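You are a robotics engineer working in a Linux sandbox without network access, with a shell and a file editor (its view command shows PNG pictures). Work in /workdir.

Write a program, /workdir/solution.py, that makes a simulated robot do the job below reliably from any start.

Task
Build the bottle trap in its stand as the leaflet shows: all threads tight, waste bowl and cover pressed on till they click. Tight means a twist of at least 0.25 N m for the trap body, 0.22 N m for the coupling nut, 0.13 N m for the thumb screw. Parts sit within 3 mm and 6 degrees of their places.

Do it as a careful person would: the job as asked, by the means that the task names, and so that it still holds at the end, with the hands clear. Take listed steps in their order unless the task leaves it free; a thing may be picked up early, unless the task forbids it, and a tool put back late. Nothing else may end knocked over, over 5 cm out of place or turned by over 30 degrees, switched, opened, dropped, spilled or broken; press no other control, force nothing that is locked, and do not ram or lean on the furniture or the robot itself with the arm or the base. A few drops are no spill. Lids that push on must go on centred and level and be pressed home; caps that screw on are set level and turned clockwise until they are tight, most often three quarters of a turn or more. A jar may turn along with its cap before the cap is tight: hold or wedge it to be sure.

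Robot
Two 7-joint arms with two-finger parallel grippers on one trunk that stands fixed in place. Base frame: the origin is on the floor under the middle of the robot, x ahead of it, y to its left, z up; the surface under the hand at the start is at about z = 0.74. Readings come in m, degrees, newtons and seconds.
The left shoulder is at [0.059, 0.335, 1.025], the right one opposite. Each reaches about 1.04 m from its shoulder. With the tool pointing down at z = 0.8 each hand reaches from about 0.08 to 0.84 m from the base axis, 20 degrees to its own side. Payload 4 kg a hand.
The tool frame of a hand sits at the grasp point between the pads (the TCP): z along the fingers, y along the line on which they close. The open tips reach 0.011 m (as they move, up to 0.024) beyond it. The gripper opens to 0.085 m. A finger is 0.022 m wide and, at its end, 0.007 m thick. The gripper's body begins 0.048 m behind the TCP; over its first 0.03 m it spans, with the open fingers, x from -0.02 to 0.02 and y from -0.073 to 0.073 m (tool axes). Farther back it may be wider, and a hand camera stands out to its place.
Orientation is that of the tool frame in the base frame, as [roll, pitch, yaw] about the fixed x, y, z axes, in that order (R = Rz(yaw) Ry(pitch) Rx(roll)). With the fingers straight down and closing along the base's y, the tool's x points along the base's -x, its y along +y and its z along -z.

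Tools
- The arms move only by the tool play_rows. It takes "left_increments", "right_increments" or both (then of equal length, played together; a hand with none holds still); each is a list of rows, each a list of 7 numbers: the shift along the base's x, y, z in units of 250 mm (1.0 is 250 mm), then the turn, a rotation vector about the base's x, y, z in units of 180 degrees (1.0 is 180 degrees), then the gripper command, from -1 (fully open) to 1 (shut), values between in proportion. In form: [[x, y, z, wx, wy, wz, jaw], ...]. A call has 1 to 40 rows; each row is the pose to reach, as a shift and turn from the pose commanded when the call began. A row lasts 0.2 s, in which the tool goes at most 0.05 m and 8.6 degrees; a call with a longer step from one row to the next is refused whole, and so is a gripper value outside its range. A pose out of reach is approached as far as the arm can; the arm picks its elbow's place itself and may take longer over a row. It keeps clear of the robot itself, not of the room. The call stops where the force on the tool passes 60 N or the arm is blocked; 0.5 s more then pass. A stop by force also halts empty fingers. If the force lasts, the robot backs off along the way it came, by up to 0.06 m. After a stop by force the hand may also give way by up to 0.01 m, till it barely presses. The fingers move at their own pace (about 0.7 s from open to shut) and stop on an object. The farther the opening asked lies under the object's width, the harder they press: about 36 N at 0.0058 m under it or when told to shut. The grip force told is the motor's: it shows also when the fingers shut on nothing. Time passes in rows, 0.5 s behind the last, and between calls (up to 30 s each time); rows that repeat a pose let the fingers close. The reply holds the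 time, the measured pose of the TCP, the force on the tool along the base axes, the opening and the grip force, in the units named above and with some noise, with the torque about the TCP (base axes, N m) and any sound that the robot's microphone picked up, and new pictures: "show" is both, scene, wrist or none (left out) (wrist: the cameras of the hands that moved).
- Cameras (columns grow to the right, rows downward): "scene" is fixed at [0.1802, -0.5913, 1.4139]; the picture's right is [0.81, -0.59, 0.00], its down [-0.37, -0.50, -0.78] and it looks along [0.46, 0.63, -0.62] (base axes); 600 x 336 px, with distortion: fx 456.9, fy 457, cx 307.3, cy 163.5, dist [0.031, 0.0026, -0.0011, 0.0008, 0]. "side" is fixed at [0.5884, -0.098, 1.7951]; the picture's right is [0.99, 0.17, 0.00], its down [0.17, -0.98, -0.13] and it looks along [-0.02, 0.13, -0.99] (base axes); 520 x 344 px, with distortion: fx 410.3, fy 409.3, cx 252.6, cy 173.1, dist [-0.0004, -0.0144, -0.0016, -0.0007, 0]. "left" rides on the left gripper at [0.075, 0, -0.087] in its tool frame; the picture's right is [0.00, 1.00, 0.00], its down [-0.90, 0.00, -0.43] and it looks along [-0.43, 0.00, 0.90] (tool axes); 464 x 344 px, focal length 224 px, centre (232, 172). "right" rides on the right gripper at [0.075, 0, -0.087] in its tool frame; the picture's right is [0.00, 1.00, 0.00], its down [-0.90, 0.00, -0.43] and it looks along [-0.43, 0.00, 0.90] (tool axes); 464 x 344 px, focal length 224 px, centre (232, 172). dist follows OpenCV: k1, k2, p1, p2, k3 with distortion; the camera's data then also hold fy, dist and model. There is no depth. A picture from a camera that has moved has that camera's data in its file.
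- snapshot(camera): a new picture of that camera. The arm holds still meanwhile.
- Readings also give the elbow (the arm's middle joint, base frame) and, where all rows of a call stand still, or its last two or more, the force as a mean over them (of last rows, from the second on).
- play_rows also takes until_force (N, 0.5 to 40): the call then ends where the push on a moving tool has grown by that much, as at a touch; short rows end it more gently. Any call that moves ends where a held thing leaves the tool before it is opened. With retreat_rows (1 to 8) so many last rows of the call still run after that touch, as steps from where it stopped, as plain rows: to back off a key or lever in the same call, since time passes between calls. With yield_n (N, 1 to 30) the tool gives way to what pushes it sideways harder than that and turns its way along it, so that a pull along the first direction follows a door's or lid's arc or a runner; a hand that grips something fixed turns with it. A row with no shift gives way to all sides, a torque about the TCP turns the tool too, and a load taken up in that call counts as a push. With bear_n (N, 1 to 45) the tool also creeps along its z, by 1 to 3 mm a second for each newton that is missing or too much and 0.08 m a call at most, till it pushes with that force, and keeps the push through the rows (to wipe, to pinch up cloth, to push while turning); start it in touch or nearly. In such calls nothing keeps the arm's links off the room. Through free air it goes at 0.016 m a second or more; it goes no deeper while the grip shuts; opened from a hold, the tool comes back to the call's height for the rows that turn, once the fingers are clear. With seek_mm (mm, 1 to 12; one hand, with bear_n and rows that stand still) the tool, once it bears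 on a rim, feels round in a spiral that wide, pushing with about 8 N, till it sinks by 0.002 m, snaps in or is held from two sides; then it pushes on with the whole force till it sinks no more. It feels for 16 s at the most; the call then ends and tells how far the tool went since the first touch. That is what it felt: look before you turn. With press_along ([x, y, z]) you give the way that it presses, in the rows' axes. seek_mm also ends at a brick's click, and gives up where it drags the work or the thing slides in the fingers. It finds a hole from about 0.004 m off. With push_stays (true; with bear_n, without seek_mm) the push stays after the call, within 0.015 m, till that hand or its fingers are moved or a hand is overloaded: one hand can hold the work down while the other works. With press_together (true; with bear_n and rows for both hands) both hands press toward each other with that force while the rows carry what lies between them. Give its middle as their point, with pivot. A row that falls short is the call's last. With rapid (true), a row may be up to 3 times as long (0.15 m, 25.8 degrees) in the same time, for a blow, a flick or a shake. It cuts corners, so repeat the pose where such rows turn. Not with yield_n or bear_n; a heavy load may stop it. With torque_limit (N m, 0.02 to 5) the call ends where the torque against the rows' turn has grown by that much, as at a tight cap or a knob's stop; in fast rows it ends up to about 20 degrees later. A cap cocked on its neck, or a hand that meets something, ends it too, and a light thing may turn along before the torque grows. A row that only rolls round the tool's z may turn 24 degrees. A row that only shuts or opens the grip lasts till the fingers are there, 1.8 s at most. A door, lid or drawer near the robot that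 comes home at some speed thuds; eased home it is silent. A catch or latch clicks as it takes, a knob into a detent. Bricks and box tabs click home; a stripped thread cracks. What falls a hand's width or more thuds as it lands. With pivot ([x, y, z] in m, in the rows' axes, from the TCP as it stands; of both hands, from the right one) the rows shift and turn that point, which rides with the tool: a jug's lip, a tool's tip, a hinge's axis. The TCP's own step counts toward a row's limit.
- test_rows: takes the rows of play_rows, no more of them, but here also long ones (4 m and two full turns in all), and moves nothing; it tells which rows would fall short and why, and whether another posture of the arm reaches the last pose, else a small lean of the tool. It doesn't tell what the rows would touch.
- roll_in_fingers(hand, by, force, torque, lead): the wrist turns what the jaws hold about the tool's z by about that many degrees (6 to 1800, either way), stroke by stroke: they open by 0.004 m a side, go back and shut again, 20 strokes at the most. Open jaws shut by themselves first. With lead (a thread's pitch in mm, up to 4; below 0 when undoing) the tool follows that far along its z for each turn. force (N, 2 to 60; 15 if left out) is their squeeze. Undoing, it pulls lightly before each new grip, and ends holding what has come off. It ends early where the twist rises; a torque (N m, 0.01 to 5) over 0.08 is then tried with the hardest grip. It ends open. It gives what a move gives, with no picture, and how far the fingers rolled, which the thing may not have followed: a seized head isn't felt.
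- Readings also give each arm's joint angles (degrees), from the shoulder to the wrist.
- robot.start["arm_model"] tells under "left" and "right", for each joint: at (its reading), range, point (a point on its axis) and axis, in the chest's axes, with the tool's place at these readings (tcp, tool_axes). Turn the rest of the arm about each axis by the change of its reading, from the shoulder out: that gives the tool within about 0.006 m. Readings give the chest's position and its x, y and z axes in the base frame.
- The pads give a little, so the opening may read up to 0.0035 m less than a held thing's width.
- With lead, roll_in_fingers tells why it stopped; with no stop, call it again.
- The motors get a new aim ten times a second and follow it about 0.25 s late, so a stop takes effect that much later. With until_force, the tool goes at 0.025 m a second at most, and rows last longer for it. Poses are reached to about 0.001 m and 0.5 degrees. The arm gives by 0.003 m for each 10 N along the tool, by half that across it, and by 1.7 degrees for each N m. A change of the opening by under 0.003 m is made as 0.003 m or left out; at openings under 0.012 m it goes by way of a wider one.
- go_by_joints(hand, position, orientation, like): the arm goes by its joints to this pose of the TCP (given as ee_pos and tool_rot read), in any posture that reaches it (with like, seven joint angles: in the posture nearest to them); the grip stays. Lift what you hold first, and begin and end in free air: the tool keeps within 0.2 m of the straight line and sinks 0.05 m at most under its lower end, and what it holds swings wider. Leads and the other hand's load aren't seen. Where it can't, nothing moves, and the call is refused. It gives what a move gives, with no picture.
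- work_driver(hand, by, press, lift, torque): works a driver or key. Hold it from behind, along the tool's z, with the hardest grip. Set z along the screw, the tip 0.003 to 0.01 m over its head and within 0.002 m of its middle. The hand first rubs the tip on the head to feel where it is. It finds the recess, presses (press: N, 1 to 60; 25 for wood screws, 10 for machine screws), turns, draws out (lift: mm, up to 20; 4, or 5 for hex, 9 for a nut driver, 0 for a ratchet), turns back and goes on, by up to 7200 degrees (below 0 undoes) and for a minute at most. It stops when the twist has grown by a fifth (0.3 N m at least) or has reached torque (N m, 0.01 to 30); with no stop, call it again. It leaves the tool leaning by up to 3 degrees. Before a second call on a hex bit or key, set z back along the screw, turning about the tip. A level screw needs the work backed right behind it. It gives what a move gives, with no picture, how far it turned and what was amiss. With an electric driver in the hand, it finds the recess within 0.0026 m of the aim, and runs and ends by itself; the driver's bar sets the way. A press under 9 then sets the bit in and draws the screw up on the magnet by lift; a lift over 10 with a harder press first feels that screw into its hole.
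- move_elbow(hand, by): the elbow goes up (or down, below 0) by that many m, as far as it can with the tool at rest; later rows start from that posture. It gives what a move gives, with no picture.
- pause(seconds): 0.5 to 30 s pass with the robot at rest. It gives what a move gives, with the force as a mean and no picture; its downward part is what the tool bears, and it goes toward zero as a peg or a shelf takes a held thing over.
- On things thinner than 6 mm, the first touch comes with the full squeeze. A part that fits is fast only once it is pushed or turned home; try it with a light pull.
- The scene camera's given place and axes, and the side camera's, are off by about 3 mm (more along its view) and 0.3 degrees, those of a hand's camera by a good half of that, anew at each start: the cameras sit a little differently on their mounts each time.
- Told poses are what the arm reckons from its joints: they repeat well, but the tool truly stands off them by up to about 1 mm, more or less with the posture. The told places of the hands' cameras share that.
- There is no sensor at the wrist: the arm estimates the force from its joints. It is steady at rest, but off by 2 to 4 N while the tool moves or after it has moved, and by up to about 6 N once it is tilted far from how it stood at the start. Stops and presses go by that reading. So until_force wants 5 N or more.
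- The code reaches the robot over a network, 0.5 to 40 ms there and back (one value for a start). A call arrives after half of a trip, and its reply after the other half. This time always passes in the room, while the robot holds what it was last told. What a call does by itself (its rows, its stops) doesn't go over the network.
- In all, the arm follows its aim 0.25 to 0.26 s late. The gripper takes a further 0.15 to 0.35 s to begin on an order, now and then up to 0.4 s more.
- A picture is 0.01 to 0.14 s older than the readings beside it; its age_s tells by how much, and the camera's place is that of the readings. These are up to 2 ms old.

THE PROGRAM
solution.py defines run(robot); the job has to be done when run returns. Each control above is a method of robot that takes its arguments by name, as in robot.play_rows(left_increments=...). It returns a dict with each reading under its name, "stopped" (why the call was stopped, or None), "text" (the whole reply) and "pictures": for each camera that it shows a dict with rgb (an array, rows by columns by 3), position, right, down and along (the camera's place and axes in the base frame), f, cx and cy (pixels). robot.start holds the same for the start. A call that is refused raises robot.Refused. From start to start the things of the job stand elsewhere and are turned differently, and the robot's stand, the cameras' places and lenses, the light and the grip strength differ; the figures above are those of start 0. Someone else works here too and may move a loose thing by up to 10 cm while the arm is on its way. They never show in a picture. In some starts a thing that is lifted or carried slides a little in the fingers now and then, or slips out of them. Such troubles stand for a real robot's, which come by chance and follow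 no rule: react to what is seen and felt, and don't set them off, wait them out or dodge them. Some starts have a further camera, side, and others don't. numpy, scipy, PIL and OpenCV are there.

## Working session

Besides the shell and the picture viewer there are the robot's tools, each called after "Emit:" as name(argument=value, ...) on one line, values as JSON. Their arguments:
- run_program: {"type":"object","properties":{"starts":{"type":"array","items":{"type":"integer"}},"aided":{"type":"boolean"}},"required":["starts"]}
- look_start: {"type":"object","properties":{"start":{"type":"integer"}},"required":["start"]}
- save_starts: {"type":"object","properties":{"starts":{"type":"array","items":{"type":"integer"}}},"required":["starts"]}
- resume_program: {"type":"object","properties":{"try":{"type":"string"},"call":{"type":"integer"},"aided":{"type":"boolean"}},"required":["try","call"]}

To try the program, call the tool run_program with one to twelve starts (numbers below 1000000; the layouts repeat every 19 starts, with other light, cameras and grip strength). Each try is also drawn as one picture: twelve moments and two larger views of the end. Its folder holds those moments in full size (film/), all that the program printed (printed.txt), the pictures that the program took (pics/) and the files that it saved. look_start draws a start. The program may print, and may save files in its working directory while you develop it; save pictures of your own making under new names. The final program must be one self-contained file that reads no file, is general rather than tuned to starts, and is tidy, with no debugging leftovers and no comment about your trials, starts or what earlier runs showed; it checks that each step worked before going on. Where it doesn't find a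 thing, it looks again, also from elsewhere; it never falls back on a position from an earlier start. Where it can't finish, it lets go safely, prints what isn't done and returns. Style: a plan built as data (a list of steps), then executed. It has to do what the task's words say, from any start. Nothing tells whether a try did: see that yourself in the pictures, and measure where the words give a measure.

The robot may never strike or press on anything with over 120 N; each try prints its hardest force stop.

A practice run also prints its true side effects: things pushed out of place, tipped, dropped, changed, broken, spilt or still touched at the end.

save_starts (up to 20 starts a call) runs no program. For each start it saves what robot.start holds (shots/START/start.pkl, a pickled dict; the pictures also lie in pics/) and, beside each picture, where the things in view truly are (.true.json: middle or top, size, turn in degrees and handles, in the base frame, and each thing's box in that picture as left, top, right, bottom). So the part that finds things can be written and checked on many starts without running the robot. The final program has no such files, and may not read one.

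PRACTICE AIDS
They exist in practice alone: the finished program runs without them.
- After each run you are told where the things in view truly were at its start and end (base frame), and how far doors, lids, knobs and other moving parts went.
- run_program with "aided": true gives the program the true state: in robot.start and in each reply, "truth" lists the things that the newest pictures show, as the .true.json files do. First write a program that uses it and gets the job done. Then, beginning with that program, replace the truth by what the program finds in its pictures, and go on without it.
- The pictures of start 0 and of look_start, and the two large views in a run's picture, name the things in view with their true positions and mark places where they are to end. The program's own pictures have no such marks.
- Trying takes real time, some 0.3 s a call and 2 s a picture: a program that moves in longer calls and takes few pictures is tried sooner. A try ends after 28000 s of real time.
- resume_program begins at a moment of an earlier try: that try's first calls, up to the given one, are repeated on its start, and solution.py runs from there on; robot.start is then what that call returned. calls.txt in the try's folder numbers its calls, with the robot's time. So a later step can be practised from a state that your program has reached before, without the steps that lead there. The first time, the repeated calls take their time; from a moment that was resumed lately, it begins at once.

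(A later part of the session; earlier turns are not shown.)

```bash
cd /workdir && cat src/e_scene.py src/f_arm.py
```

```text
# ---------------------------------------------------------------- finding things

CELL = 2 * MM
CONVINCING, UPSIDE_DOWN_DOUBT, LEANING_DOUBT = 0.36, 0.13, 0.03
LEVEL, ASKEW = (6, 6, 0.5, 0.3, 0.3, 12), (6, 6, 5, 10, 10, 12)


def evidence(views, colour, points):
    """From -0.5 to 0.5, how well the views agree that there is something of this colour at each point."""
    total, count = 0.0, 0.5
    for view in views:
        at = view.pixels(view.project(points))
        total, count = total + (view.share(colour)[at] - 0.5) * view.free[at], count + view.free[at]
    return np.float32(total / count)


def footprint(points, cell):
    """A filter that answers to the ground covered by the points, with other colours round it."""
    half = int(np.linalg.norm(points[:, :2], axis=1).max() / cell) + 7
    covered = np.zeros((2 * half + 1,) * 2, np.uint8)
    covered[tuple(np.round(points[:, :2] / cell).astype(int).T + half)] = 1
    covered = cv2.morphologyEx(covered, cv2.MORPH_CLOSE, np.ones((3, 3), np.uint8))
    distance = ndimage.distance_transform_edt(~ndimage.binary_fill_holes(covered))
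    border = (distance > 2) & (distance < 7)
    return np.float32(covered / covered.sum() - 0.6 * border / border.sum())


def likely_poses(item, rest, views, ground, count, step=12):
    """The poses on the ground, a grid of points, at which the item's colour fills its footprint best."""
    rest = shift(*-apply(rest, item.shape.middle)[:2]) @ rest
    cloud = apply(rest, item.shape.cloud)
    found = evidence(views, item.colour, ground + EZ * np.median(cloud[:, 2]))
    yaws = np.arange(0, (item.period if abs(rest[2, 2]) > 0.99 else 360) or 1, step)
    cell = ground[1, 0, 0] - ground[0, 0, 0]
    answers = np.array([cv2.filter2D(found, -1, footprint(cloud @ turn(EZ, yaw).T, cell)) for yaw in yaws])
    best, poses = answers.max(0), []
    for _ in range(count):
        at = np.unravel_index(best.argmax(), best.shape)
        if best[at] < 0.4 * answers.max():
            break
        poses.append(frame(turn(EZ, yaws[answers[:, at[0], at[1]].argmax()]), ground[at]) @ rest)
        best[np.linalg.norm(ground - ground[at], axis=2) < 30 * MM] = -1
    return poses


def best_views(views, item, pose, others=(), count=4):
    """The views that show most of the item, and largest."""
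    points = apply(pose, item.shape.samples[::4])
    shown = [np.mean(view.sees(points) & ~view.hidden(points, others)) for view in views]
    worth = [share ** 2 / np.linalg.norm(view.eye - pose[:3, 3]) for view, share in zip(views, shown)]
    return [views[i] for i in np.argsort(worth)[::-1][:count] if shown[i] > 0.2]


def agreement(item, pose, views, others=(), moves=np.zeros((1, 3))):
    """From 0 to 1, how well the views bear out the item at the pose, after each of the moves."""
    total, weight = np.zeros(len(moves)), 0.05
    for view in views:
        score, shown = view.agreement(item, pose, others, moves)
        total, weight = total + score * shown, weight + shown
    return total / weight


def track(item, pose, views, others=(), reach=8 * MM, slack=LEVEL):
    """Looks for the item on the level near a pose; returns how convincing the find is, and its pose."""
    views = best_views(views, item, pose, others)
    moves = level_moves(reach, CELL)
    pose = shift(*moves[agreement(item, pose, views, others, moves).argmax()]) @ pose
    pose = fit(item.shape, pose, views, slack, others)
    return agreement(item, pose, views, others)[0], pose


def ground_grid(centre, half_size, cell=CELL):
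    x, y = (np.arange(middle - half, middle + half, cell) for middle, half in zip(centre[:2], half_size))
    return np.stack(np.broadcast_arrays(x[:, None], y, centre[2]), -1)


def find_slab(item, views, ground):
    """Finds the board or the stand, whichever way round it lies; returns how convincing the find is, and its pose."""
    pose = likely_poses(item, np.eye(4), views, ground, 1, step=3)[0]
    yaw = wrap(heading(pose[:3, 0]), 180)
    return max((track(item, frame(turn(EZ, yaw + extra), pose[:3, 3]), views, (), 24 * MM, (8, 8, 1, 0.1, 0.1, 3))
                for extra in range(0, int(item.period), 180)), key=lambda find: find[0])


def is_upright(item, pose):
    return (abs(pose[2, 2]) if item.is_ring else pose[2, 2]) > 0.75


def keyed(pose, views, others=()):
    """The cup's pose, turned about its axis to where the views show the edges of its hexagon foot."""
    barrel, foot = (Shape(solid) for solid in CUP.shape.solids)
    turns, scores = [frame(turn(EZ, spin)) for spin in np.arange(CUP.period)], 0
    for view in views:
        centred = fit(barrel, pose, [view], (2, 2, 0.3, 0.3, 0.3, 0.3), others)
        scores += np.array([view.clarity(foot, centred @ spin, [(barrel, centred), *others])[0] for spin in turns])
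    return pose @ turns[ndimage.gaussian_filter1d(scores, 2, mode="wrap").argmax()]


class Scene:
    """Where the board, the stand and the parts are, and which parts are built in."""

    def __init__(self, board, stand):
        self.board, self.stand = board, stand
        self.poses, self.scores, self.built, self.reliefs = {}, {}, [], {}
        self.grid = ground_grid(board[:3, 3], (0.45, 0.6))
        self.backdrop = np.zeros(self.grid.shape[:2])

    def floor(self, points):
        """The height of the table, the board or the stand's plate under each point."""
        height = np.full(np.shape(points)[:-1], self.board[2, 3] - BOARD_THICKNESS)
        for item, pose in ((BOARD, self.board), (STAND, self.stand)):
            slab = item.shape.solids[0]
            over = np.all(np.abs(apply(inverse(pose), points)[..., :2]) < slab.high[:2], -1)
            height = np.where(over, pose[2, 3] + slab.high[2], height)
        return height

    def clearance(self, item, pose):
        """How far the item at this pose is above the floor, or a ring above the rails; below 0 if it is sunk in."""
        points = apply(pose, item.shape.cloud)
        on_rails = FIXTURES.contains(apply(inverse(self.board), points) * (1, 1, 0) + EZ * RAIL_HEIGHT / 2)
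        return np.min(points[:, 2] - self.floor(points) - RAIL_HEIGHT * on_rails * item.is_ring)

    def cells(self, points):
        index = np.round((points[..., :2] - self.grid[0, 0, :2]) / CELL).astype(int)
        return tuple(np.moveaxis(np.clip(index, 0, np.array(self.grid.shape[:2]) - 1), -1, 0))

    def others(self, *without):
        return [(item.shape, pose) for item, pose in self.poses.items() if item not in without]

    def move_tower(self, stand):
        """Moves the stand on the level, with all that is built in it."""
        stand = frame(turn(EZ, heading(stand[:3, 0])), (*stand[:2, 3], self.stand[2, 3]))
        for item in self.built:
            self.poses[item] = stand @ inverse(self.stand) @ self.poses[item]
        self.stand = stand

    def on_tower(self, pose):
        """Whether something at this pose is in the stand or over it."""
        offset = pose[:3, 3] - self.stand[:3, 3]
        return bool(np.linalg.norm(offset[:2]) < 25 * MM and offset[2] > 15 * MM)

    def relief(self, *without):
        key = [pose.tobytes() for pose in (self.stand, *(pose for _, pose in self.others(*without)))]
        if self.reliefs.get(without, [None])[0] != key:
            self.reliefs = {**dict(list(self.reliefs.items())[-1:]), without: (key, Relief(self, without))}
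        return self.reliefs[without][1]

    def top(self):
        """The height of the highest part."""
        return max([apply(pose, shape.cloud)[:, 2].max() for shape, pose in self.others()] + [self.board[2, 3] + 0.04])

    def clashes(self, item, pose):
        """Whether the item at this pose would share its room with another loose part."""
        inner = apply(pose, item.shape.samples)
        for other, place in self.poses.items():
            local = apply(inverse(place), inner)
            inside = np.all((local > other.shape.cloud.min(0)) & (local < other.shape.cloud.max(0)), 1)
            if other is not item and inside.mean() > 0.3:
                return True
        return False

    def leaning(self, item, pose, views):
        """The best find near a pose for a part that has fallen and may lean on something, or lie on it."""
        views, others, options = best_views(views, item, pose), self.others(), []
        moves = np.array(list(itertools.product(range(-12, 13, 3), range(-12, 13, 3), (0, 4, 8)))) * MM
        for tilt, side in [(0, 0), *itertools.product((10, 22, 36, 52), range(0, 360, 40))]:
            tilted = turned_about(pose, apply(pose, item.shape.middle), turn(turn(EZ, side)[:, 0], tilt))
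            points = apply(tilted, item.shape.cloud)
            tilted = shift(z=self.floor(points).min() - points[:, 2].min()) @ tilted
            tried = moves if tilt else np.concatenate([moves + EZ * height * MM for height in range(0, 60, 12)])
            scores = agreement(item, tilted, views, others, tried)
            options.append((scores.max(), shift(*tried[scores.argmax()]) @ tilted))
        best = sorted(options, key=lambda option: -option[0])[:3]
        return max((track(item, pose, views, others, 2 * MM, ASKEW) for _, pose in best), key=lambda find: find[0])

    def spun(self, item, pose, views):
        """The pose, turned about the item's own axis to where the views bear it out best."""
        others = self.others()
        views = best_views(views, item, pose, others, 6)
        if item is CUP:
            return keyed(pose, views, others)
        return max((pose @ frame(turn(EZ, spin)) for spin in range(0, 360, 10)),
                   key=lambda option: agreement(item, option, views, others)[0] + 10 * min(self.clearance(item, option), 0))

    def search(self, items, views, margin=0.12):
        """Searches the board, and the table within the margin of it, for the items; returns those not found."""
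        corners = apply(self.board, [(x, y, 0) for x in (-1, 1) for y in (-1, 1)] * np.r_[BOARD_HALF_SIZE, 0])
        ground = ground_grid(self.board[:3, 3], np.ptp(corners, axis=0) / 2 + margin)
        ground[..., 2] = self.floor(ground)
        for item in items:
            self.poses.pop(item, None)
        finds = []
        for item in items:
            rivals, own = sum(other.colour in kin_of(item.colour) for other in PARTS), []
            for rest in item.rests:
                slack = ASKEW if item is BODY and abs(rest[2, 2]) < 0.99 else LEVEL
                for pose in likely_poses(item, rest, views, ground, rivals + 3):
                    if not self.clashes(item, pose):
                        score, pose = track(item, pose, views, self.others(), slack=slack)
                        afloat = abs(self.clearance(item, pose)) > 4 * MM
                        own.append((score - 2 * LEANING_DOUBT * afloat, pose, item, slack))
            own.sort(key=lambda find: -find[0])
            if own and own[0][0] < max(0.9 * self.scores.get(item, 0), CONVINCING):
                leaning = [self.leaning(item, find[1], views) for find in own[:3]]
                own += [(score - LEANING_DOUBT, pose, item, ASKEW) for score, pose in leaning]
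            finds += [(score - UPSIDE_DOWN_DOUBT * (item not in self.scores and pose[2, 2] < -0.9), pose, *rest)
                      for score, pose, *rest in own]
        for score, pose, item, slack in sorted(finds, key=lambda find: -find[0]):
            least = max(CONVINCING, 0.7 * self.scores.get(item, 0))
            if score > least and item not in self.poses and not self.clashes(item, pose):
                if item.period:
                    slack = slack[:5] + (0.3,) if item is CUP else slack
                    score, pose = track(item, self.spun(item, pose, views), views, self.others(), slack=slack)
                self.poses[item] = pose
                self.scores.setdefault(item, score)
        return [item for item in items if item not in self.poses]

    def map_backdrop(self, views):
        """Takes whatever hides the table behind the board for a slope like that of the propped leaflet."""
        table = self.grid - EZ * BOARD_THICKNESS
        bare = np.zeros(table.shape[:2], np.float32)
        for view in views:
            at = view.pixels(view.project(table))
            bare = np.maximum(bare, (view.share("table") + view.share("board"))[at] * view.free[at])
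        for shape, pose in self.others():
            bare[self.cells(apply(pose, shape.cloud))] = 1
        hidden = cv2.morphologyEx(np.uint8(bare < 0.5), cv2.MORPH_OPEN, np.ones((12, 12), np.uint8))
        behind = apply(inverse(self.board), table)[..., 0] * np.sign(self.board[0, 0]) - BOARD_HALF_SIZE[0]
        self.backdrop = hidden * (behind > 0) * (table[..., 2] + np.minimum(0.01 + 1.6 * behind, 0.26))


class Relief:
    """The heights of all that stands on the table, widened by a few margins."""

    MARGINS = (12 * MM, 8 * MM, 4 * MM)

    def __init__(self, scene, without=()):
        self.cells = scene.cells
        heights = np.float32(np.maximum(scene.floor(scene.grid), scene.backdrop))
        for shape, pose in [(FIXTURES, scene.board), (STAND.shape, scene.stand)] + scene.others(*without):
            points = apply(pose, shape.cloud)
            np.maximum.at(heights, self.cells(points), points[:, 2])
        discs = [cv2.getStructuringElement(cv2.MORPH_ELLIPSE, (2 * round(m / CELL) + 1,) * 2) for m in self.MARGINS]
        self.heights = [cv2.dilate(heights, disc) for disc in discs]

    def room(self, points):
        """The widest margin with which the points can be lowered to where they are, or 0."""
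        at, height = self.cells(points), points[:, 2]
        for margin, heights in zip(self.MARGINS, self.heights):
            if np.all(height - np.minimum(height - height.min(), margin) / 2 > heights[at] + 0.1 * MM):
                return margin
        return 0.0

    def lack(self, points):
        """How far the points have to rise to be well clear."""
        return np.max(self.heights[0][self.cells(points)] - points[:, 2]) + self.MARGINS[0]
# ---------------------------------------------------------------- arms

class Trouble(Exception):
    """Something did not go as planned; the step may be tried again."""


class Arm:
    """One arm: its readings, a model of its reach with the elbow up, and its moves."""

    ROLL_LIMIT, BEND_RANGE = 150.0, (28.0, 112.0)

    def __init__(self, robot, side):
        self.robot, self.side = robot, side
        start, model = robot.start, robot.start["arm_model"][side]
        chest = frame(np.transpose(start["chest axes"]), start["chest position"])
        joints = apply(chest, [model["point"][i] for i in (1, 3, 5)] + [model["tcp"]])
        self.shoulder, self.outward = joints[0], np.sign(joints[0][1])
        self.upper, self.fore, self.hand = np.linalg.norm(np.diff(joints, axis=0), axis=1)
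        self.longest = self.upper + self.fore - 8 * MM
        self.roll_sign = np.sign(np.dot(model["axis"][6], model["tool_axes"][2]))
        self.correction, self.mount, self.tint = np.zeros(3), np.eye(4), None
        self.held, self.in_hand, self.held_width, self.clicked = None, None, 0.0, False
        self.read(start)
        self.aim, self.opening = self.pose, FULL_OPENING

    def read(self, reply):
        value = {key[len(self.side) + 1:]: np.array(v) for key, v in reply.items() if key.startswith(self.side)}
        rot = Rotation.from_euler("xyz", value["tool_rot"], degrees=True).as_matrix()
        self.pose = frame(rot, value["ee_pos"] + self.correction)
        self.force, self.torque, self.joints = value["force"], value["ft_torque"], value["joint angles"]
        self.width, self.squeeze, self.elbow = float(value["width"]), float(value["grasp_force"]), value["elbow"]
        heard = " ".join(line for line in reply.get("text", "").splitlines() if line.startswith("heard"))
        self.clicked |= "snap" in heard or "click" in heard
        self.reply = reply

    def correct(self, offset):
        """Takes it that the hand truly stands this far from where it was thought to."""
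        self.correction = self.correction + offset
        self.pose, self.aim = shift(*offset) @ self.pose, shift(*offset) @ self.aim

    def rest(self):
        self.read(self.robot.pause(seconds=0.5))

    def look(self):
        self.rest()
        picture = self.robot.snapshot(camera=self.side)["pictures"][self.side]
        picture = {**picture, "position": picture["position"] + self.correction}
        return View(picture, self.pose, self.width, self.mount, self.tint)

    @property
    def load(self):
        """The pose of the held part."""
        return self.pose @ self.in_hand

    def cloud(self):
        """Points on the hand and on what it holds, in the tool's frame."""
        held = [apply(self.in_hand, self.held.shape.cloud[::3])] if self.held else []
        return np.concatenate([hand_cloud(self.held_width if self.held else self.opening), *held])

    def posture(self, pose):
        """Distance from shoulder to wrist, and the wrist's bend and roll, at this pose."""
        axis = pose[:3, 2]
        span = pose[:3, 3] - self.hand * axis - self.shoulder
        stretch, along = np.linalg.norm(span), unit(span)
        foot = min((self.upper ** 2 - self.fore ** 2 + stretch ** 2) / (2 * stretch), self.upper)
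        forearm = span - foot * along - np.sqrt(self.upper ** 2 - foot ** 2) * unit(EZ - along[2] * along)
        return stretch, angle_between(forearm, axis), -heading(forearm @ pose[:3, :2])

    def effort(self, pose):
        """How awkward the pose is for this arm; infinite if it is out of reach."""
        stretch, bend, roll = self.posture(pose)
        if not (0.36 < stretch <= self.longest and abs(roll) < self.ROLL_LIMIT
                and self.BEND_RANGE[0] < bend < self.BEND_RANGE[1]):
            return np.inf
        return (roll / 120) ** 4 + 3 * stretch + 12 * max(0.0, stretch - self.longest + 0.05)

    def rolled(self, pose, roll):
        """The pose, brought within reach and with the wrist rolled this far from its middle."""
        pose = self.leaned(pose)
        return pose @ frame(turn(EZ, roll - self.posture(pose)[2]))

    def leaned(self, pose, pivot=None):
        """The pose, leaned about the pivot by as little as brings it within reach."""
        pivot = pose[:3, 3] if pivot is None else pivot
        hinge = unit(np.cross(pivot - self.shoulder, EZ))
        for _ in range(40):
            excess = self.posture(pose)[0] - self.longest
            if excess <= 0:
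                break
            pose = turned_about(pose, pivot, turn(hinge, np.degrees(excess / self.hand) + 0.02))
        return pose

    def rows(self, start, poses):
        jaw, spin = 1 - 2 * self.opening / FULL_OPENING, np.zeros(3)
        for pose in poses:
            short = rotation_vector(pose[:3, :3] @ start[:3, :3].T)
            spin = min(short, short - 360 * unit(short), key=lambda option: np.linalg.norm(option - spin))
            yield [*((pose[:3, 3] - start[:3, 3]) / 0.25).tolist(), *(spin / 180).tolist(), float(jaw)]

    def play(self, poses, **options):
        """Goes through the poses, one a row; returns why it stopped early, or None."""
        for first in range(0, len(poses), 36):
            batch = poses[first:first + 36]
            self.read(self.robot.play_rows(**{self.side + "_increments": list(self.rows(self.aim, batch))}, **options))
            stopped = self.reply["stopped"]
            self.aim = self.pose if stopped else batch[-1]
            if stopped:
                return stopped
        return None

    def follow(self, poses):
        """Goes through the poses in free air and checks that the hand arrives with what it holds."""
        while poses:
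            batch, poses = poses[:15], poses[15:]
            stopped = self.play(batch)
            if stopped and "left the tool" in stopped and not self.held:
                nearest = np.argmin([np.dot(gap(self.pose, pose), (200, 1)) for pose in batch])
                poses = self.line(self.aim, batch[nearest]) + batch[nearest + 1:] + poses
                continue
            distance, angle = gap(self.pose, self.aim)
            if distance > 1.5 * MM or angle > 1:
                self.aim = self.pose
            if stopped or distance > 6 * MM or angle > 3:
                raise Trouble(f"the {self.side} hand did not arrive ({stopped or 'it fell short'})")
            if len(batch) > 4:
                self.raise_elbow()

    def raise_elbow(self):
        """Rolling the wrist swings the elbow aside; this brings it back up."""
        along = unit(self.pose[:3, 3] - self.hand * self.pose[:3, 2] - self.shoulder)
        if angle_between(np.cross(along, self.elbow - self.shoulder), np.cross(along, EZ)) > 18:
            self.read(self.robot.move_elbow(hand=self.side, by=0.25))

    def line(self, start, end, step=0.04):
        distance, angle = gap(start, end)
        count = int(np.ceil(max(distance / step, angle / 8, 1)))
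        return [blend(start, end, (i + 1) / count) for i in range(count)]

    def swing(self, start, end):
        """A straight path on which the wrist rolls the way that keeps it off its stop."""
        now = self.roll_sign * self.joints[6]
        first, last = now + wrap(self.posture(start)[2] - now), self.posture(end)[2]
        level = start.copy()
        level[:3, 3] = end[:3, 3]
        hinge = np.cross(start[:3, 2], end[:3, 2])
        level[:3, :3] = turn(unit(hinge), angle_between(start[:3, 2], end[:3, 2])) @ start[:3, :3]
        count, path = int(max(gap(start, level)[0] / 0.04, (gap(start, level)[1] + abs(last - first)) / 7.5)) + 1, []
        for share in np.arange(1, count) / count:
            pose = self.leaned(blend(start, level, share))
            path.append(pose @ frame(turn(EZ, first + share * (last - first) - self.posture(pose)[2])))
        return [pose for a, b in zip([start] + path, path + [end]) for pose in self.line(a, b, 0.048)]

    def move(self, goal, step=0.04):
        self.follow(self.line(self.aim, goal, step))

    def settle(self, goal):
        """Goes to a pose near by and corrects what is left by the readings."""
        self.move(goal)
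        for _ in range(6):
            distance, angle = gap(self.pose, goal)
            if distance < 0.35 * MM and angle < 0.25:
                break
            self.aim = blend(goal, self.pose, 0.5)
            self.play([goal])

    def feel(self, goal, force=7.0, step=2.5 * MM):
        """Goes slowly toward the goal; returns whether it met something on the way."""
        stopped = self.play(self.line(self.aim, goal, step), until_force=force)
        if stopped and "left the tool" in stopped:
            if self.held:
                raise Trouble(f"the {self.held.name} has left the fingers")
            return self.feel(goal, force, step)
        return bool(stopped)

    def roll(self, degrees, step, **options):
        """Rolls the tool round its own axis; returns why it stopped early, or None."""
        angles = np.linspace(0, degrees, int(np.ceil(abs(degrees) / step)) + 1)[1:]
        return self.play([self.aim @ frame(turn(EZ, angle)) for angle in angles], **options)

    def rise(self, height, step=0.04):
        self.move(self.leaned(shift(z=height) @ self.aim), step)

    def set_opening(self, opening):
        self.opening = float(np.clip(opening, 0, FULL_OPENING))
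        return self.play([self.aim])

    def grip(self, item, width):
        self.set_opening(0)
        self.held_width = width
        if abs(self.width - width) > 4 * MM:
            raise Trouble(f"the fingers missed the {item.name}")

    def holds(self):
        return self.held is not None and abs(self.width - self.held_width) < 4.5 * MM
```

```bash
cd /workdir && cat src/g_job.py
```

```text
# ---------------------------------------------------------------- handling

FITTING_PITCHES = (0, 3, -3, 6, -6, 9, -9, 13, -13, 18, -18, 25, -25)
RAISING_PITCHES = (40, -40, 50, -50, 60, -60, 70, -70)
CARRYING_PITCHES = (90, -90, 75, -75, 105, -105, 60, -60, 120, -120)
SPINS = np.arange(0, 360, 15)
SLIDES = np.array(list(itertools.product(range(-10, 11), [0], range(-6, 13)))) * MM
NUDGES = [np.eye(4), shift(x=MM), shift(x=-MM), shift(y=MM), shift(y=-MM)]
KEY_NUDGES = [frame(turn(EZ, spin)) for spin in (3, -3, 7, -7)]


class TowerMoved(Trouble):
    """The stand is not where it was last seen."""


@dataclass(frozen=True)
class Way:
    """How a part can be taken to a goal, and how awkward that is."""

    cost: float
    hand: Arm
    grasp: Grasp
    goal: np.ndarray


class Handler:
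    """Both arms and what they know: looking, travelling, picking up and putting down."""

    def __init__(self, robot):
        self.hands = [Arm(robot, side) for side in ("left", "right")]
        self.scene, self.last_seen, self.used_grips = None, {}, []

    # -- getting about

    def above(self, hand, pose, relief, ceiling):
        """The pose, moved up or down so that the hand and its load just pass over everything."""
        for _ in range(2):
            points = apply(pose, hand.cloud())
            pose = hand.leaned(shift(z=max(ceiling - points[:, 2].min(), relief.lack(points))) @ pose)
        return pose

    def travel(self, hand, goal, down=True):
        """Goes up, across to above the goal and, unless told not to, straight to it."""
        relief, ceiling = self.scene.relief(), self.scene.top() + 20 * MM
        start, end = (self.above(hand, pose, relief, ceiling) for pose in (hand.aim, goal))
        start = start if start[2, 3] > hand.aim[2, 3] else hand.aim
        end = end if end[2, 3] > goal[2, 3] or not down else hand.leaned(goal)
        path = [max(pose, self.above(hand, pose, relief, ceiling), key=lambda option: option[2, 3])
                for pose in hand.swing(start, end)]
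        path = [hand.aim, start, *path] + [hand.leaned(goal)] * down
        hand.follow([pose for a, b in zip(path, path[1:]) if max(gap(a, b)) > 1e-4 for pose in hand.line(a, b, 0.048)])

    def park(self, hand):
        spot = np.array([0.37, 0.45 * hand.outward, 1.1])
        if np.linalg.norm(hand.aim[:3, 3] - spot) > 0.02:
            self.travel(hand, hand.rolled(frame(DOWN, spot), np.clip(hand.posture(hand.aim)[2], -100, 100)))

    def other(self, hand):
        return self.hands[hand is self.hands[0]]

    # -- looking

    def look_round(self, hand, point):
        """Takes pictures to four sides from high above a point."""
        self.park(self.other(hand))
        pose = frame(DOWN, (point[0], point[1], max(self.scene.board[2, 3] + 0.21, self.scene.top() + 0.04)))
        views = []
        for roll in np.array([135, 45, -45, -135]) * np.copysign(1, hand.posture(hand.aim)[2]):
            self.travel(hand, hand.rolled(pose, roll))
            views.append(hand.look())
        return views

    def find_board(self):
        """Finds the board and the stand from high up; returns each hand's pictures."""
        views = {hand: [] for hand in self.hands}
        level = TABLE_HEIGHT + BOARD_THICKNESS
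        for x, y, yaw in ((0.54, 0.2, 0), (0.46, 0.28, 25), (0.6, 0.2, 180)):
            for hand in self.hands:
                goal = frame(tool_rotation(yaw * hand.outward), (x, y * hand.outward, level + 0.36))
                hand.follow(hand.swing(hand.aim, hand.leaned(goal)))
                views[hand].append(hand.look())
            seen = sum(views.values(), [])
            board_score, board = find_slab(BOARD, seen, ground_grid((0.6, 0, level), (0.4, 0.6), 5 * MM))
            stand_score, stand = find_slab(STAND, seen, ground_grid(board[:3, 3], (0.25, 0.4), 4 * MM))
            if board_score > 0.3 and stand_score > 0.5:
                board[2, 3] = stand[2, 3] = level
                self.scene = Scene(board, stand)
                self.scene.poses[PIPE] = stand
                return views
        raise Trouble("the board and the stand are not to be seen")

    def survey(self):
        """Finds everything, and on the way how each camera sits and how high each hand truly is."""
        views, found = self.find_board(), {}
        for hand in self.hands:
            views[hand] += self.look_round(hand, self.scene.board[:3, 3] + 0.19 * hand.outward * EY)
            hand.tint = np.median([view.tint for view in views[hand]], 0)
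            found[hand] = self.scene.board, self.scene.stand
            for _ in range(2):
                hand.mount, found[hand] = calibrate(views[hand], list(zip((FIXTURES, STAND.shape), found[hand])), hand.mount)
        board, stand = (blend(*pair, 0.5) for pair in zip(*found.values()))
        for hand in self.hands:
            offset = (stand - found[hand][1])[:3, 3] * (1, 1, 0)
            hand.correct(offset)
            for view in views[hand]:
                view.move(offset)
        self.scene, seen = Scene(board, stand), sum(views.values(), [])
        missing = self.scene.search(PARTS, seen)
        self.scene.map_backdrop(seen)
        if missing:
            self.search(missing)
        for hand in self.hands[::-1]:
            self.feel_board(hand, views[hand][-1])

    def feel_board(self, hand, view):
        """Touches a bare spot of the board, which tells the height of the finger tips."""
        hand.opening = 0.03
        relief, level = self.scene.relief(), self.scene.board[2, 3] + tip_reach(hand.opening)
        spots = self.spots(self.scene.board[:3, 3] + 0.15 * hand.outward * EY)
        poses = (frame(tool_rotation(yaw), (*spot[:2], level + MM)) for spot in spots for yaw in (90, -90, 0, 180))
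        pose = next((pose for pose in poses
                     if hand.effort(pose) < 3 and relief.room(apply(pose, hand.cloud())) > 10 * MM), None)
        if pose is None:
            raise Trouble("there is no bare spot on the board")
        self.park(self.other(hand))
        self.travel(hand, shift(z=0.02) @ pose)
        if not hand.feel(shift(z=-0.015) @ pose, 6, 1.5 * MM) or abs(hand.pose[2, 3] - level) > 8 * MM:
            raise Trouble("the board is not where it was seen")
        error = hand.pose[2, 3] - level
        hand.correct(-error * EZ)
        hand.mount = inverse(view.told) @ shift(z=error) @ view.told @ hand.mount
        hand.rise(0.03)

    def search(self, items):
        """Looks for parts: round where they were last, then over the whole board and beside it."""
        middle = self.scene.board[:3, 3]
        self.last_seen.update({item: self.scene.poses[item] for item in items if item in self.scene.poses})
        points = [self.last_seen[item][:3, 3] for item in items if item in self.last_seen][:1]
        points += [middle + (x, y * side, 0) for x, y in ((0, 0.19), (0.06, 0.33)) for side in (1, -1)]
        views = []
        for point in points:
            views += self.look_round(min(self.hands, key=lambda hand: np.linalg.norm(hand.shoulder - point)), point)
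            items = self.scene.search(items, views, margin=0.2)
            if not items:
                return
        raise Trouble("not to be seen: " + ", ".join(item.name for item in items))

    def confirm(self, view, item, neighbours=True):
        """Checks in a new picture that the part, and those round it, are still where they were."""
        scene, lost = self.scene, []
        for part, pose in scene.poses.items():
            near = neighbours and part not in scene.built and np.linalg.norm((pose - scene.poses[item])[:3, 3]) < 0.2
            others = scene.others(part)
            if part is item or near and view.agreement(part, pose, others)[1][0] > 0.8:
                score, found = track(part, pose, [view], others, 6 * MM, (6, 6, 0.5, 0.3, 0.3, 0.3 if part is CUP else 3))
                if score < 0.62 * scene.scores[part]:
                    lost.append(part)
                elif part is item:
                    scene.poses[item] = found
        if lost:
            self.search(lost)
            raise Trouble("moved: " + ", ".join(part.name for part in lost))

    # -- choosing a grip

    def spots(self, near):
        """Points all over the board, the nearest first."""
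        spots = apply(self.scene.board, ground_grid((0, 0, 0), BOARD_HALF_SIZE - 0.035, 0.02).reshape(-1, 3))
        return sorted(spots, key=lambda spot: np.linalg.norm(spot - near))

    def grasps(self, item, pose, anyhow=False):
        """Ways to hold the part at this pose with the fingers closing on the level: for fitting it, or just anyhow."""
        width, grip = item.width * MM, item.grip * MM
        down = heading(-pose[2, :3]) if pose[2, 2] < 0.999 else 0
        spins = [spin for spin in down + SPINS if abs(pose[2, :3] @ turn(EZ, spin)[:, 1]) < 0.1]
        if item.wall:
            return [replace(pinch(width, grip, spin, pitch, side * item.wall * MM), cost=0.4 * abs(pitch))
                    for pitch in FITTING_PITCHES[:9] for spin in spins for side in (1, -1)]
        if is_upright(item, pose):
            to_rails = wrap(heading(pose[:3, 1]) + np.array(spins) - heading(self.scene.board[:3, 0]), 180)
            across_rails = item.is_ring * (np.abs(to_rails) > 38)
            return [replace(clasp(width, grip, spin, pitch), cost=0.15 * abs(pitch) + 6 * across)
                    for pitch in FITTING_PITCHES for spin, across in zip(spins, across_rails)]
        holds = [(width, grip - item.proud * MM, 0), (width, grip, 0.5)]
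        if anyhow:
            holds += [(item.span(height, height + 0.022) * MM, height, 20 * abs(height + 0.011 - item.height / 2))
                      for height in np.arange(-4 * MM, item.height - 12 * MM, 5 * MM)]
        grasps = []
        for width, height, cost in holds:
            middle = apply(pose, EZ * (height + PAD_HALF_WIDTH))
            deepest = middle[2] - self.scene.floor(middle) - 2 * MM
            grasps += [replace(clasp(width, height, down + 180 * (pitch < 0), pitch, deepest),
                               cost=cost + 0.03 * abs(abs(pitch) - (90 if anyhow else 45)))
                       for pitch in (CARRYING_PITCHES if anyhow else RAISING_PITCHES)]
        return grasps

    def choose(self, item, pose, goals, lift=0.0, anyhow=False):
        """The handiest way to take the part from the pose to one of the goals and the lift above it, or None."""
        scene = self.scene
        at_part, at_goal = (scene.relief(item, *scene.built * scene.on_tower(place)) for place in (pose, goals[0]))

        def crowding(relief, place, grasp):
            room = relief.room(apply(place @ grasp.tool, hand_cloud(grasp.opening)))
            return 0.25 * (relief.MARGINS[0] - room) / MM if room else np.inf

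        def repeats(hand, grasp):
            return sum(part is item and user is hand and gap(used.tool, grasp.tool)[1] < 20
                       for part, user, used in self.used_grips)

        options = [(grasp.cost + hand.effort(pose @ grasp.tool) + repeats(hand, grasp), hand, grasp)
                   for grasp in self.grasps(item, pose, anyhow) for hand in self.hands]
        best, least = None, np.inf
        for cost, hand, grasp in sorted(options, key=lambda option: option[0]):
            if cost >= least:
                break
            cost += crowding(at_part, pose, grasp)
            if cost >= least or item.shape.contains(apply(grasp.tool, hand_cloud(grasp.width + JAW_ROOM / 2))).any():
                continue
            efforts = [max(hand.effort(shift(z=height) @ goal @ grasp.tool) for height in (0, lift)) for goal in goals]
            for index in np.argsort(efforts)[:40]:
                total = cost + efforts[index]
                total += crowding(at_goal, goals[index], grasp) if total < least else 0
                if total < least:
                    best, least = Way(total, hand, grasp, goals[index]), total
        return best

    # -- picking up and putting down

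    def pick(self, item, way):
        """Goes to the part, looks again, grips it and lifts it."""
        scene, hand, grasp = self.scene, way.hand, way.grasp
        self.used_grips.append((item, hand, grasp))
        self.park(self.other(hand))
        hand.opening = grasp.opening
        self.travel(hand, scene.poses[item] @ grasp.tool, down=False)
        self.confirm(hand.look(), item)
        tool = scene.poses[item] @ grasp.tool
        hover = apply(scene.poses[item], item.shape.cloud)[:, 2].max() + 20 * MM - apply(tool, hand.cloud())[:, 2].min()
        hand.move(hand.leaned(shift(z=hover) @ tool))
        self.confirm(hand.look(), item, neighbours=False)
        tool = scene.poses[item] @ grasp.tool
        hand.settle(hand.leaned(shift(z=hover - 15 * MM) @ tool))
        if hand.feel(tool, step=4 * MM) and hand.pose[2, 3] > tool[2, 3] + MM:
            raise Trouble(f"the fingers met something beside the {item.name}")
        hand.settle(tool)
        self.last_seen[item] = scene.poses.pop(item)
        hand.grip(item, grasp.width)
        in_hand, middle = inverse(hand.pose) @ self.last_seen[item], EZ * apply(grasp.tool, EZ * tip_reach(grasp.width))[2]
        in_hand[1, 3] += apply(inverse(grasp.tool), middle)[1] - apply(in_hand, middle)[1]
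        hand.held, hand.in_hand = item, in_hand
        hand.rise(0.03, 0.01)

    def check_held(self, hand, view):
        """Measures how the part sits in the fingers."""
        item = hand.held
        if not hand.holds():
            raise Trouble(f"the {item.name} has left the fingers")
        pose, axes = view.tool @ hand.in_hand, view.tool[:3, :3]
        tips = apply(view.tool, EZ * tip_reach(hand.width))
        snug = (0.7, 1, 0.5, 4, 1, 0.5) if item.wall else (1.5, 1, 0.3, 0.3, 0.4, 0.3)
        firm = fit(item.shape, pose, [view], snug, axes=axes, centre=tips)
        finds = [(agreement(item, firm, [view])[0] + 0.05, firm)]
        for tilt, droop in itertools.product((0, 4, -4, 9, -9, 16, -16), (0, 4, -4) if item.wall else (0,)):
            tilted = turned_about(pose, tips, turn(axes[:, 1], tilt) @ turn(axes[:, 0], droop))
            scores = agreement(item, tilted, [view], (), SLIDES @ axes.T) - 4 * np.linalg.norm(SLIDES, axis=1)
            slide = SLIDES[scores.argmax()]
            slid = fit(item.shape, shift(*(axes @ slide)) @ tilted, [view], (1, 1, 1, snug[3], 1 if tilt else 0.4, 1),
                       radius=2.5, axes=axes, centre=tips)
            finds.append((agreement(item, slid, [view])[0] - 4 * np.linalg.norm(slide) - 0.004 * abs(tilt), slid))
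        pose = max(finds, key=lambda find: find[0])[1]
        hand.in_hand = inverse(view.tool) @ (keyed(pose, [view]) if item is CUP else pose)

    def withdraw(self, hand):
        """Opens the fingers a little and lifts them clear."""
        if hand.force[2] > 4:
            hand.play([shift(z=0.3 * MM) @ hand.pose])
        if hand.opening < hand.width - MM or hand.width < MM:
            hand.set_opening(hand.width + JAW_ROOM)
        lack = self.scene.relief().lack(apply(hand.aim, hand.cloud()))
        if lack > 0:
            hand.rise(lack + 10 * MM, 0.02)

    def let_go(self, hand, pose=None):
        """Opens the fingers and lifts them over the part, which stays at the pose."""
        self.scene.poses[hand.held] = self.last_seen[hand.held] = hand.load if pose is None else pose
        hand.held = None
        self.withdraw(hand)

    def put_down(self, hand, goal):
        """Sets the held part down at the goal."""
        self.travel(hand, goal @ inverse(hand.in_hand), down=False)
        self.check_held(hand, hand.look())
        tool = goal @ inverse(hand.in_hand)
        hand.move(hand.leaned(shift(z=12 * MM) @ tool))
        hand.feel(shift(z=-4 * MM) @ tool, 6, 1.5 * MM)
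        self.let_go(hand, goal)

    def put_away(self, hand):
        """Finds a place for the held part and sets it down there, the way up that it came."""
        item, relief, cloud = hand.held, self.scene.relief(), hand_cloud(hand.held_width + JAW_ROOM)

        def cost(place):
            tool = place @ inverse(hand.in_hand)
            return hand.effort(tool) - relief.room(apply(tool, cloud)) / MM

        near = self.scene.board[:3, 3] + 0.2 * hand.outward * EY
        self.put_down(hand, min(itertools.islice(self.free_places(item, self.last_seen[item], near), 150), key=cost))

    def free_places(self, item, pose, near):
        """Poses on the board at which the part has room when it is this way up, the nearest to a point first."""
        relief, rest = self.scene.relief(item), frame(pose[:3, :3])
        rest = shift(*-apply(rest, item.shape.middle)[:2], -apply(rest, item.shape.cloud)[:, 2].min()) @ rest
        for spot in self.spots(near):
            for spin in SPINS[::2]:
                place = frame(turn(EZ, spin), spot) @ rest
                points = apply(place, item.shape.samples)
                if relief.room(points + 2 * MM * EZ) > 10 * MM and self.scene.floor(points).min() > spot[2] - MM:
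                    yield place

    def relocate(self, item, drawback):
        """Carries a part to a free place with a small drawback; returns whether there was a way to."""
        pose = self.scene.poses[item]
        places = ((drawback(place), place) for place in self.free_places(item, pose, pose[:3, 3]))
        places = sorted(itertools.islice((pair for pair in places if pair[0] < np.inf), 80), key=lambda pair: pair[0])
        for first in range(0, len(places), 10):
            way = self.choose(item, pose, [place for _, place in places[first:first + 10]], anyhow=True)
            if way:
                self.pick(item, way)
                self.put_down(way.hand, way.goal)
                self.search([item])
                return True
        return False

    def thread_in(self, hand, goal, rim, find_base, press_on=4 * MM):
        """Takes the held part through a rim at this height to the goal, given in a frame that the camera finds."""
        for nudges in (NUDGES[:1], NUDGES[:1], KEY_NUDGES * (hand.held is CUP) + NUDGES[1:]):
            place = self.line_up(hand, goal, rim, find_base)
            if self.lower(hand, place, rim, nudges, press_on):
                return frame(turn(EZ, heading(hand.load[:3, 0])), place[:3, 3])
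        raise Trouble(f"the {hand.held.name} does not go in")

    def lower(self, hand, place, rim, nudges, press_on=4 * MM):
        """Lowers the held part by feel, with each nudge in turn; returns whether it got to its place."""
        home = place[2, 3] + min(2.5 * MM, (rim - place[2, 3]) / 2)
        for nudge in nudges:
            tool = place @ nudge @ inverse(hand.in_hand)
            hand.settle(hand.leaned(shift(z=rim + 2.5 * MM - place[2, 3]) @ tool))
            hand.feel(shift(z=-press_on) @ tool, step=2 * MM)
            if hand.load[2, 3] < home:
                return True
            hand.rise(rim + 3 * MM - hand.load[2, 3], 0.01)
        return False

    def line_up(self, hand, goal, rim, find_base):
        """Looks at the held part and at the rim from beside it, then brings the part over the rim."""
        def hover(base):
            return shift(z=rim + 8 * MM - (base @ goal)[2, 3]) @ base @ goal @ inverse(hand.in_hand)

        over = hover(find_base())
        aside = shift(*(-55 * MM * unit(over[:3, 0] * (1, 1, 0)))) @ over
        lack = max(self.scene.relief(*self.scene.built).lack(apply(aside, hand.cloud())), 4 * MM)
        if gap(hand.aim, over)[0] < 0.02:
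            hand.move(hand.leaned(shift(z=lack) @ over))
            hand.move(hand.leaned(shift(z=lack) @ aside))
        else:
            self.travel(hand, shift(z=lack) @ aside)
        view = hand.look()
        self.check_held(hand, view)
        base = find_base(view, [(hand.held.shape, view.tool @ hand.in_hand)])
        hand.move(hand.leaned(shift(z=lack) @ hover(base)))
        hand.move(hand.leaned(hover(base)))
        return base @ goal
```

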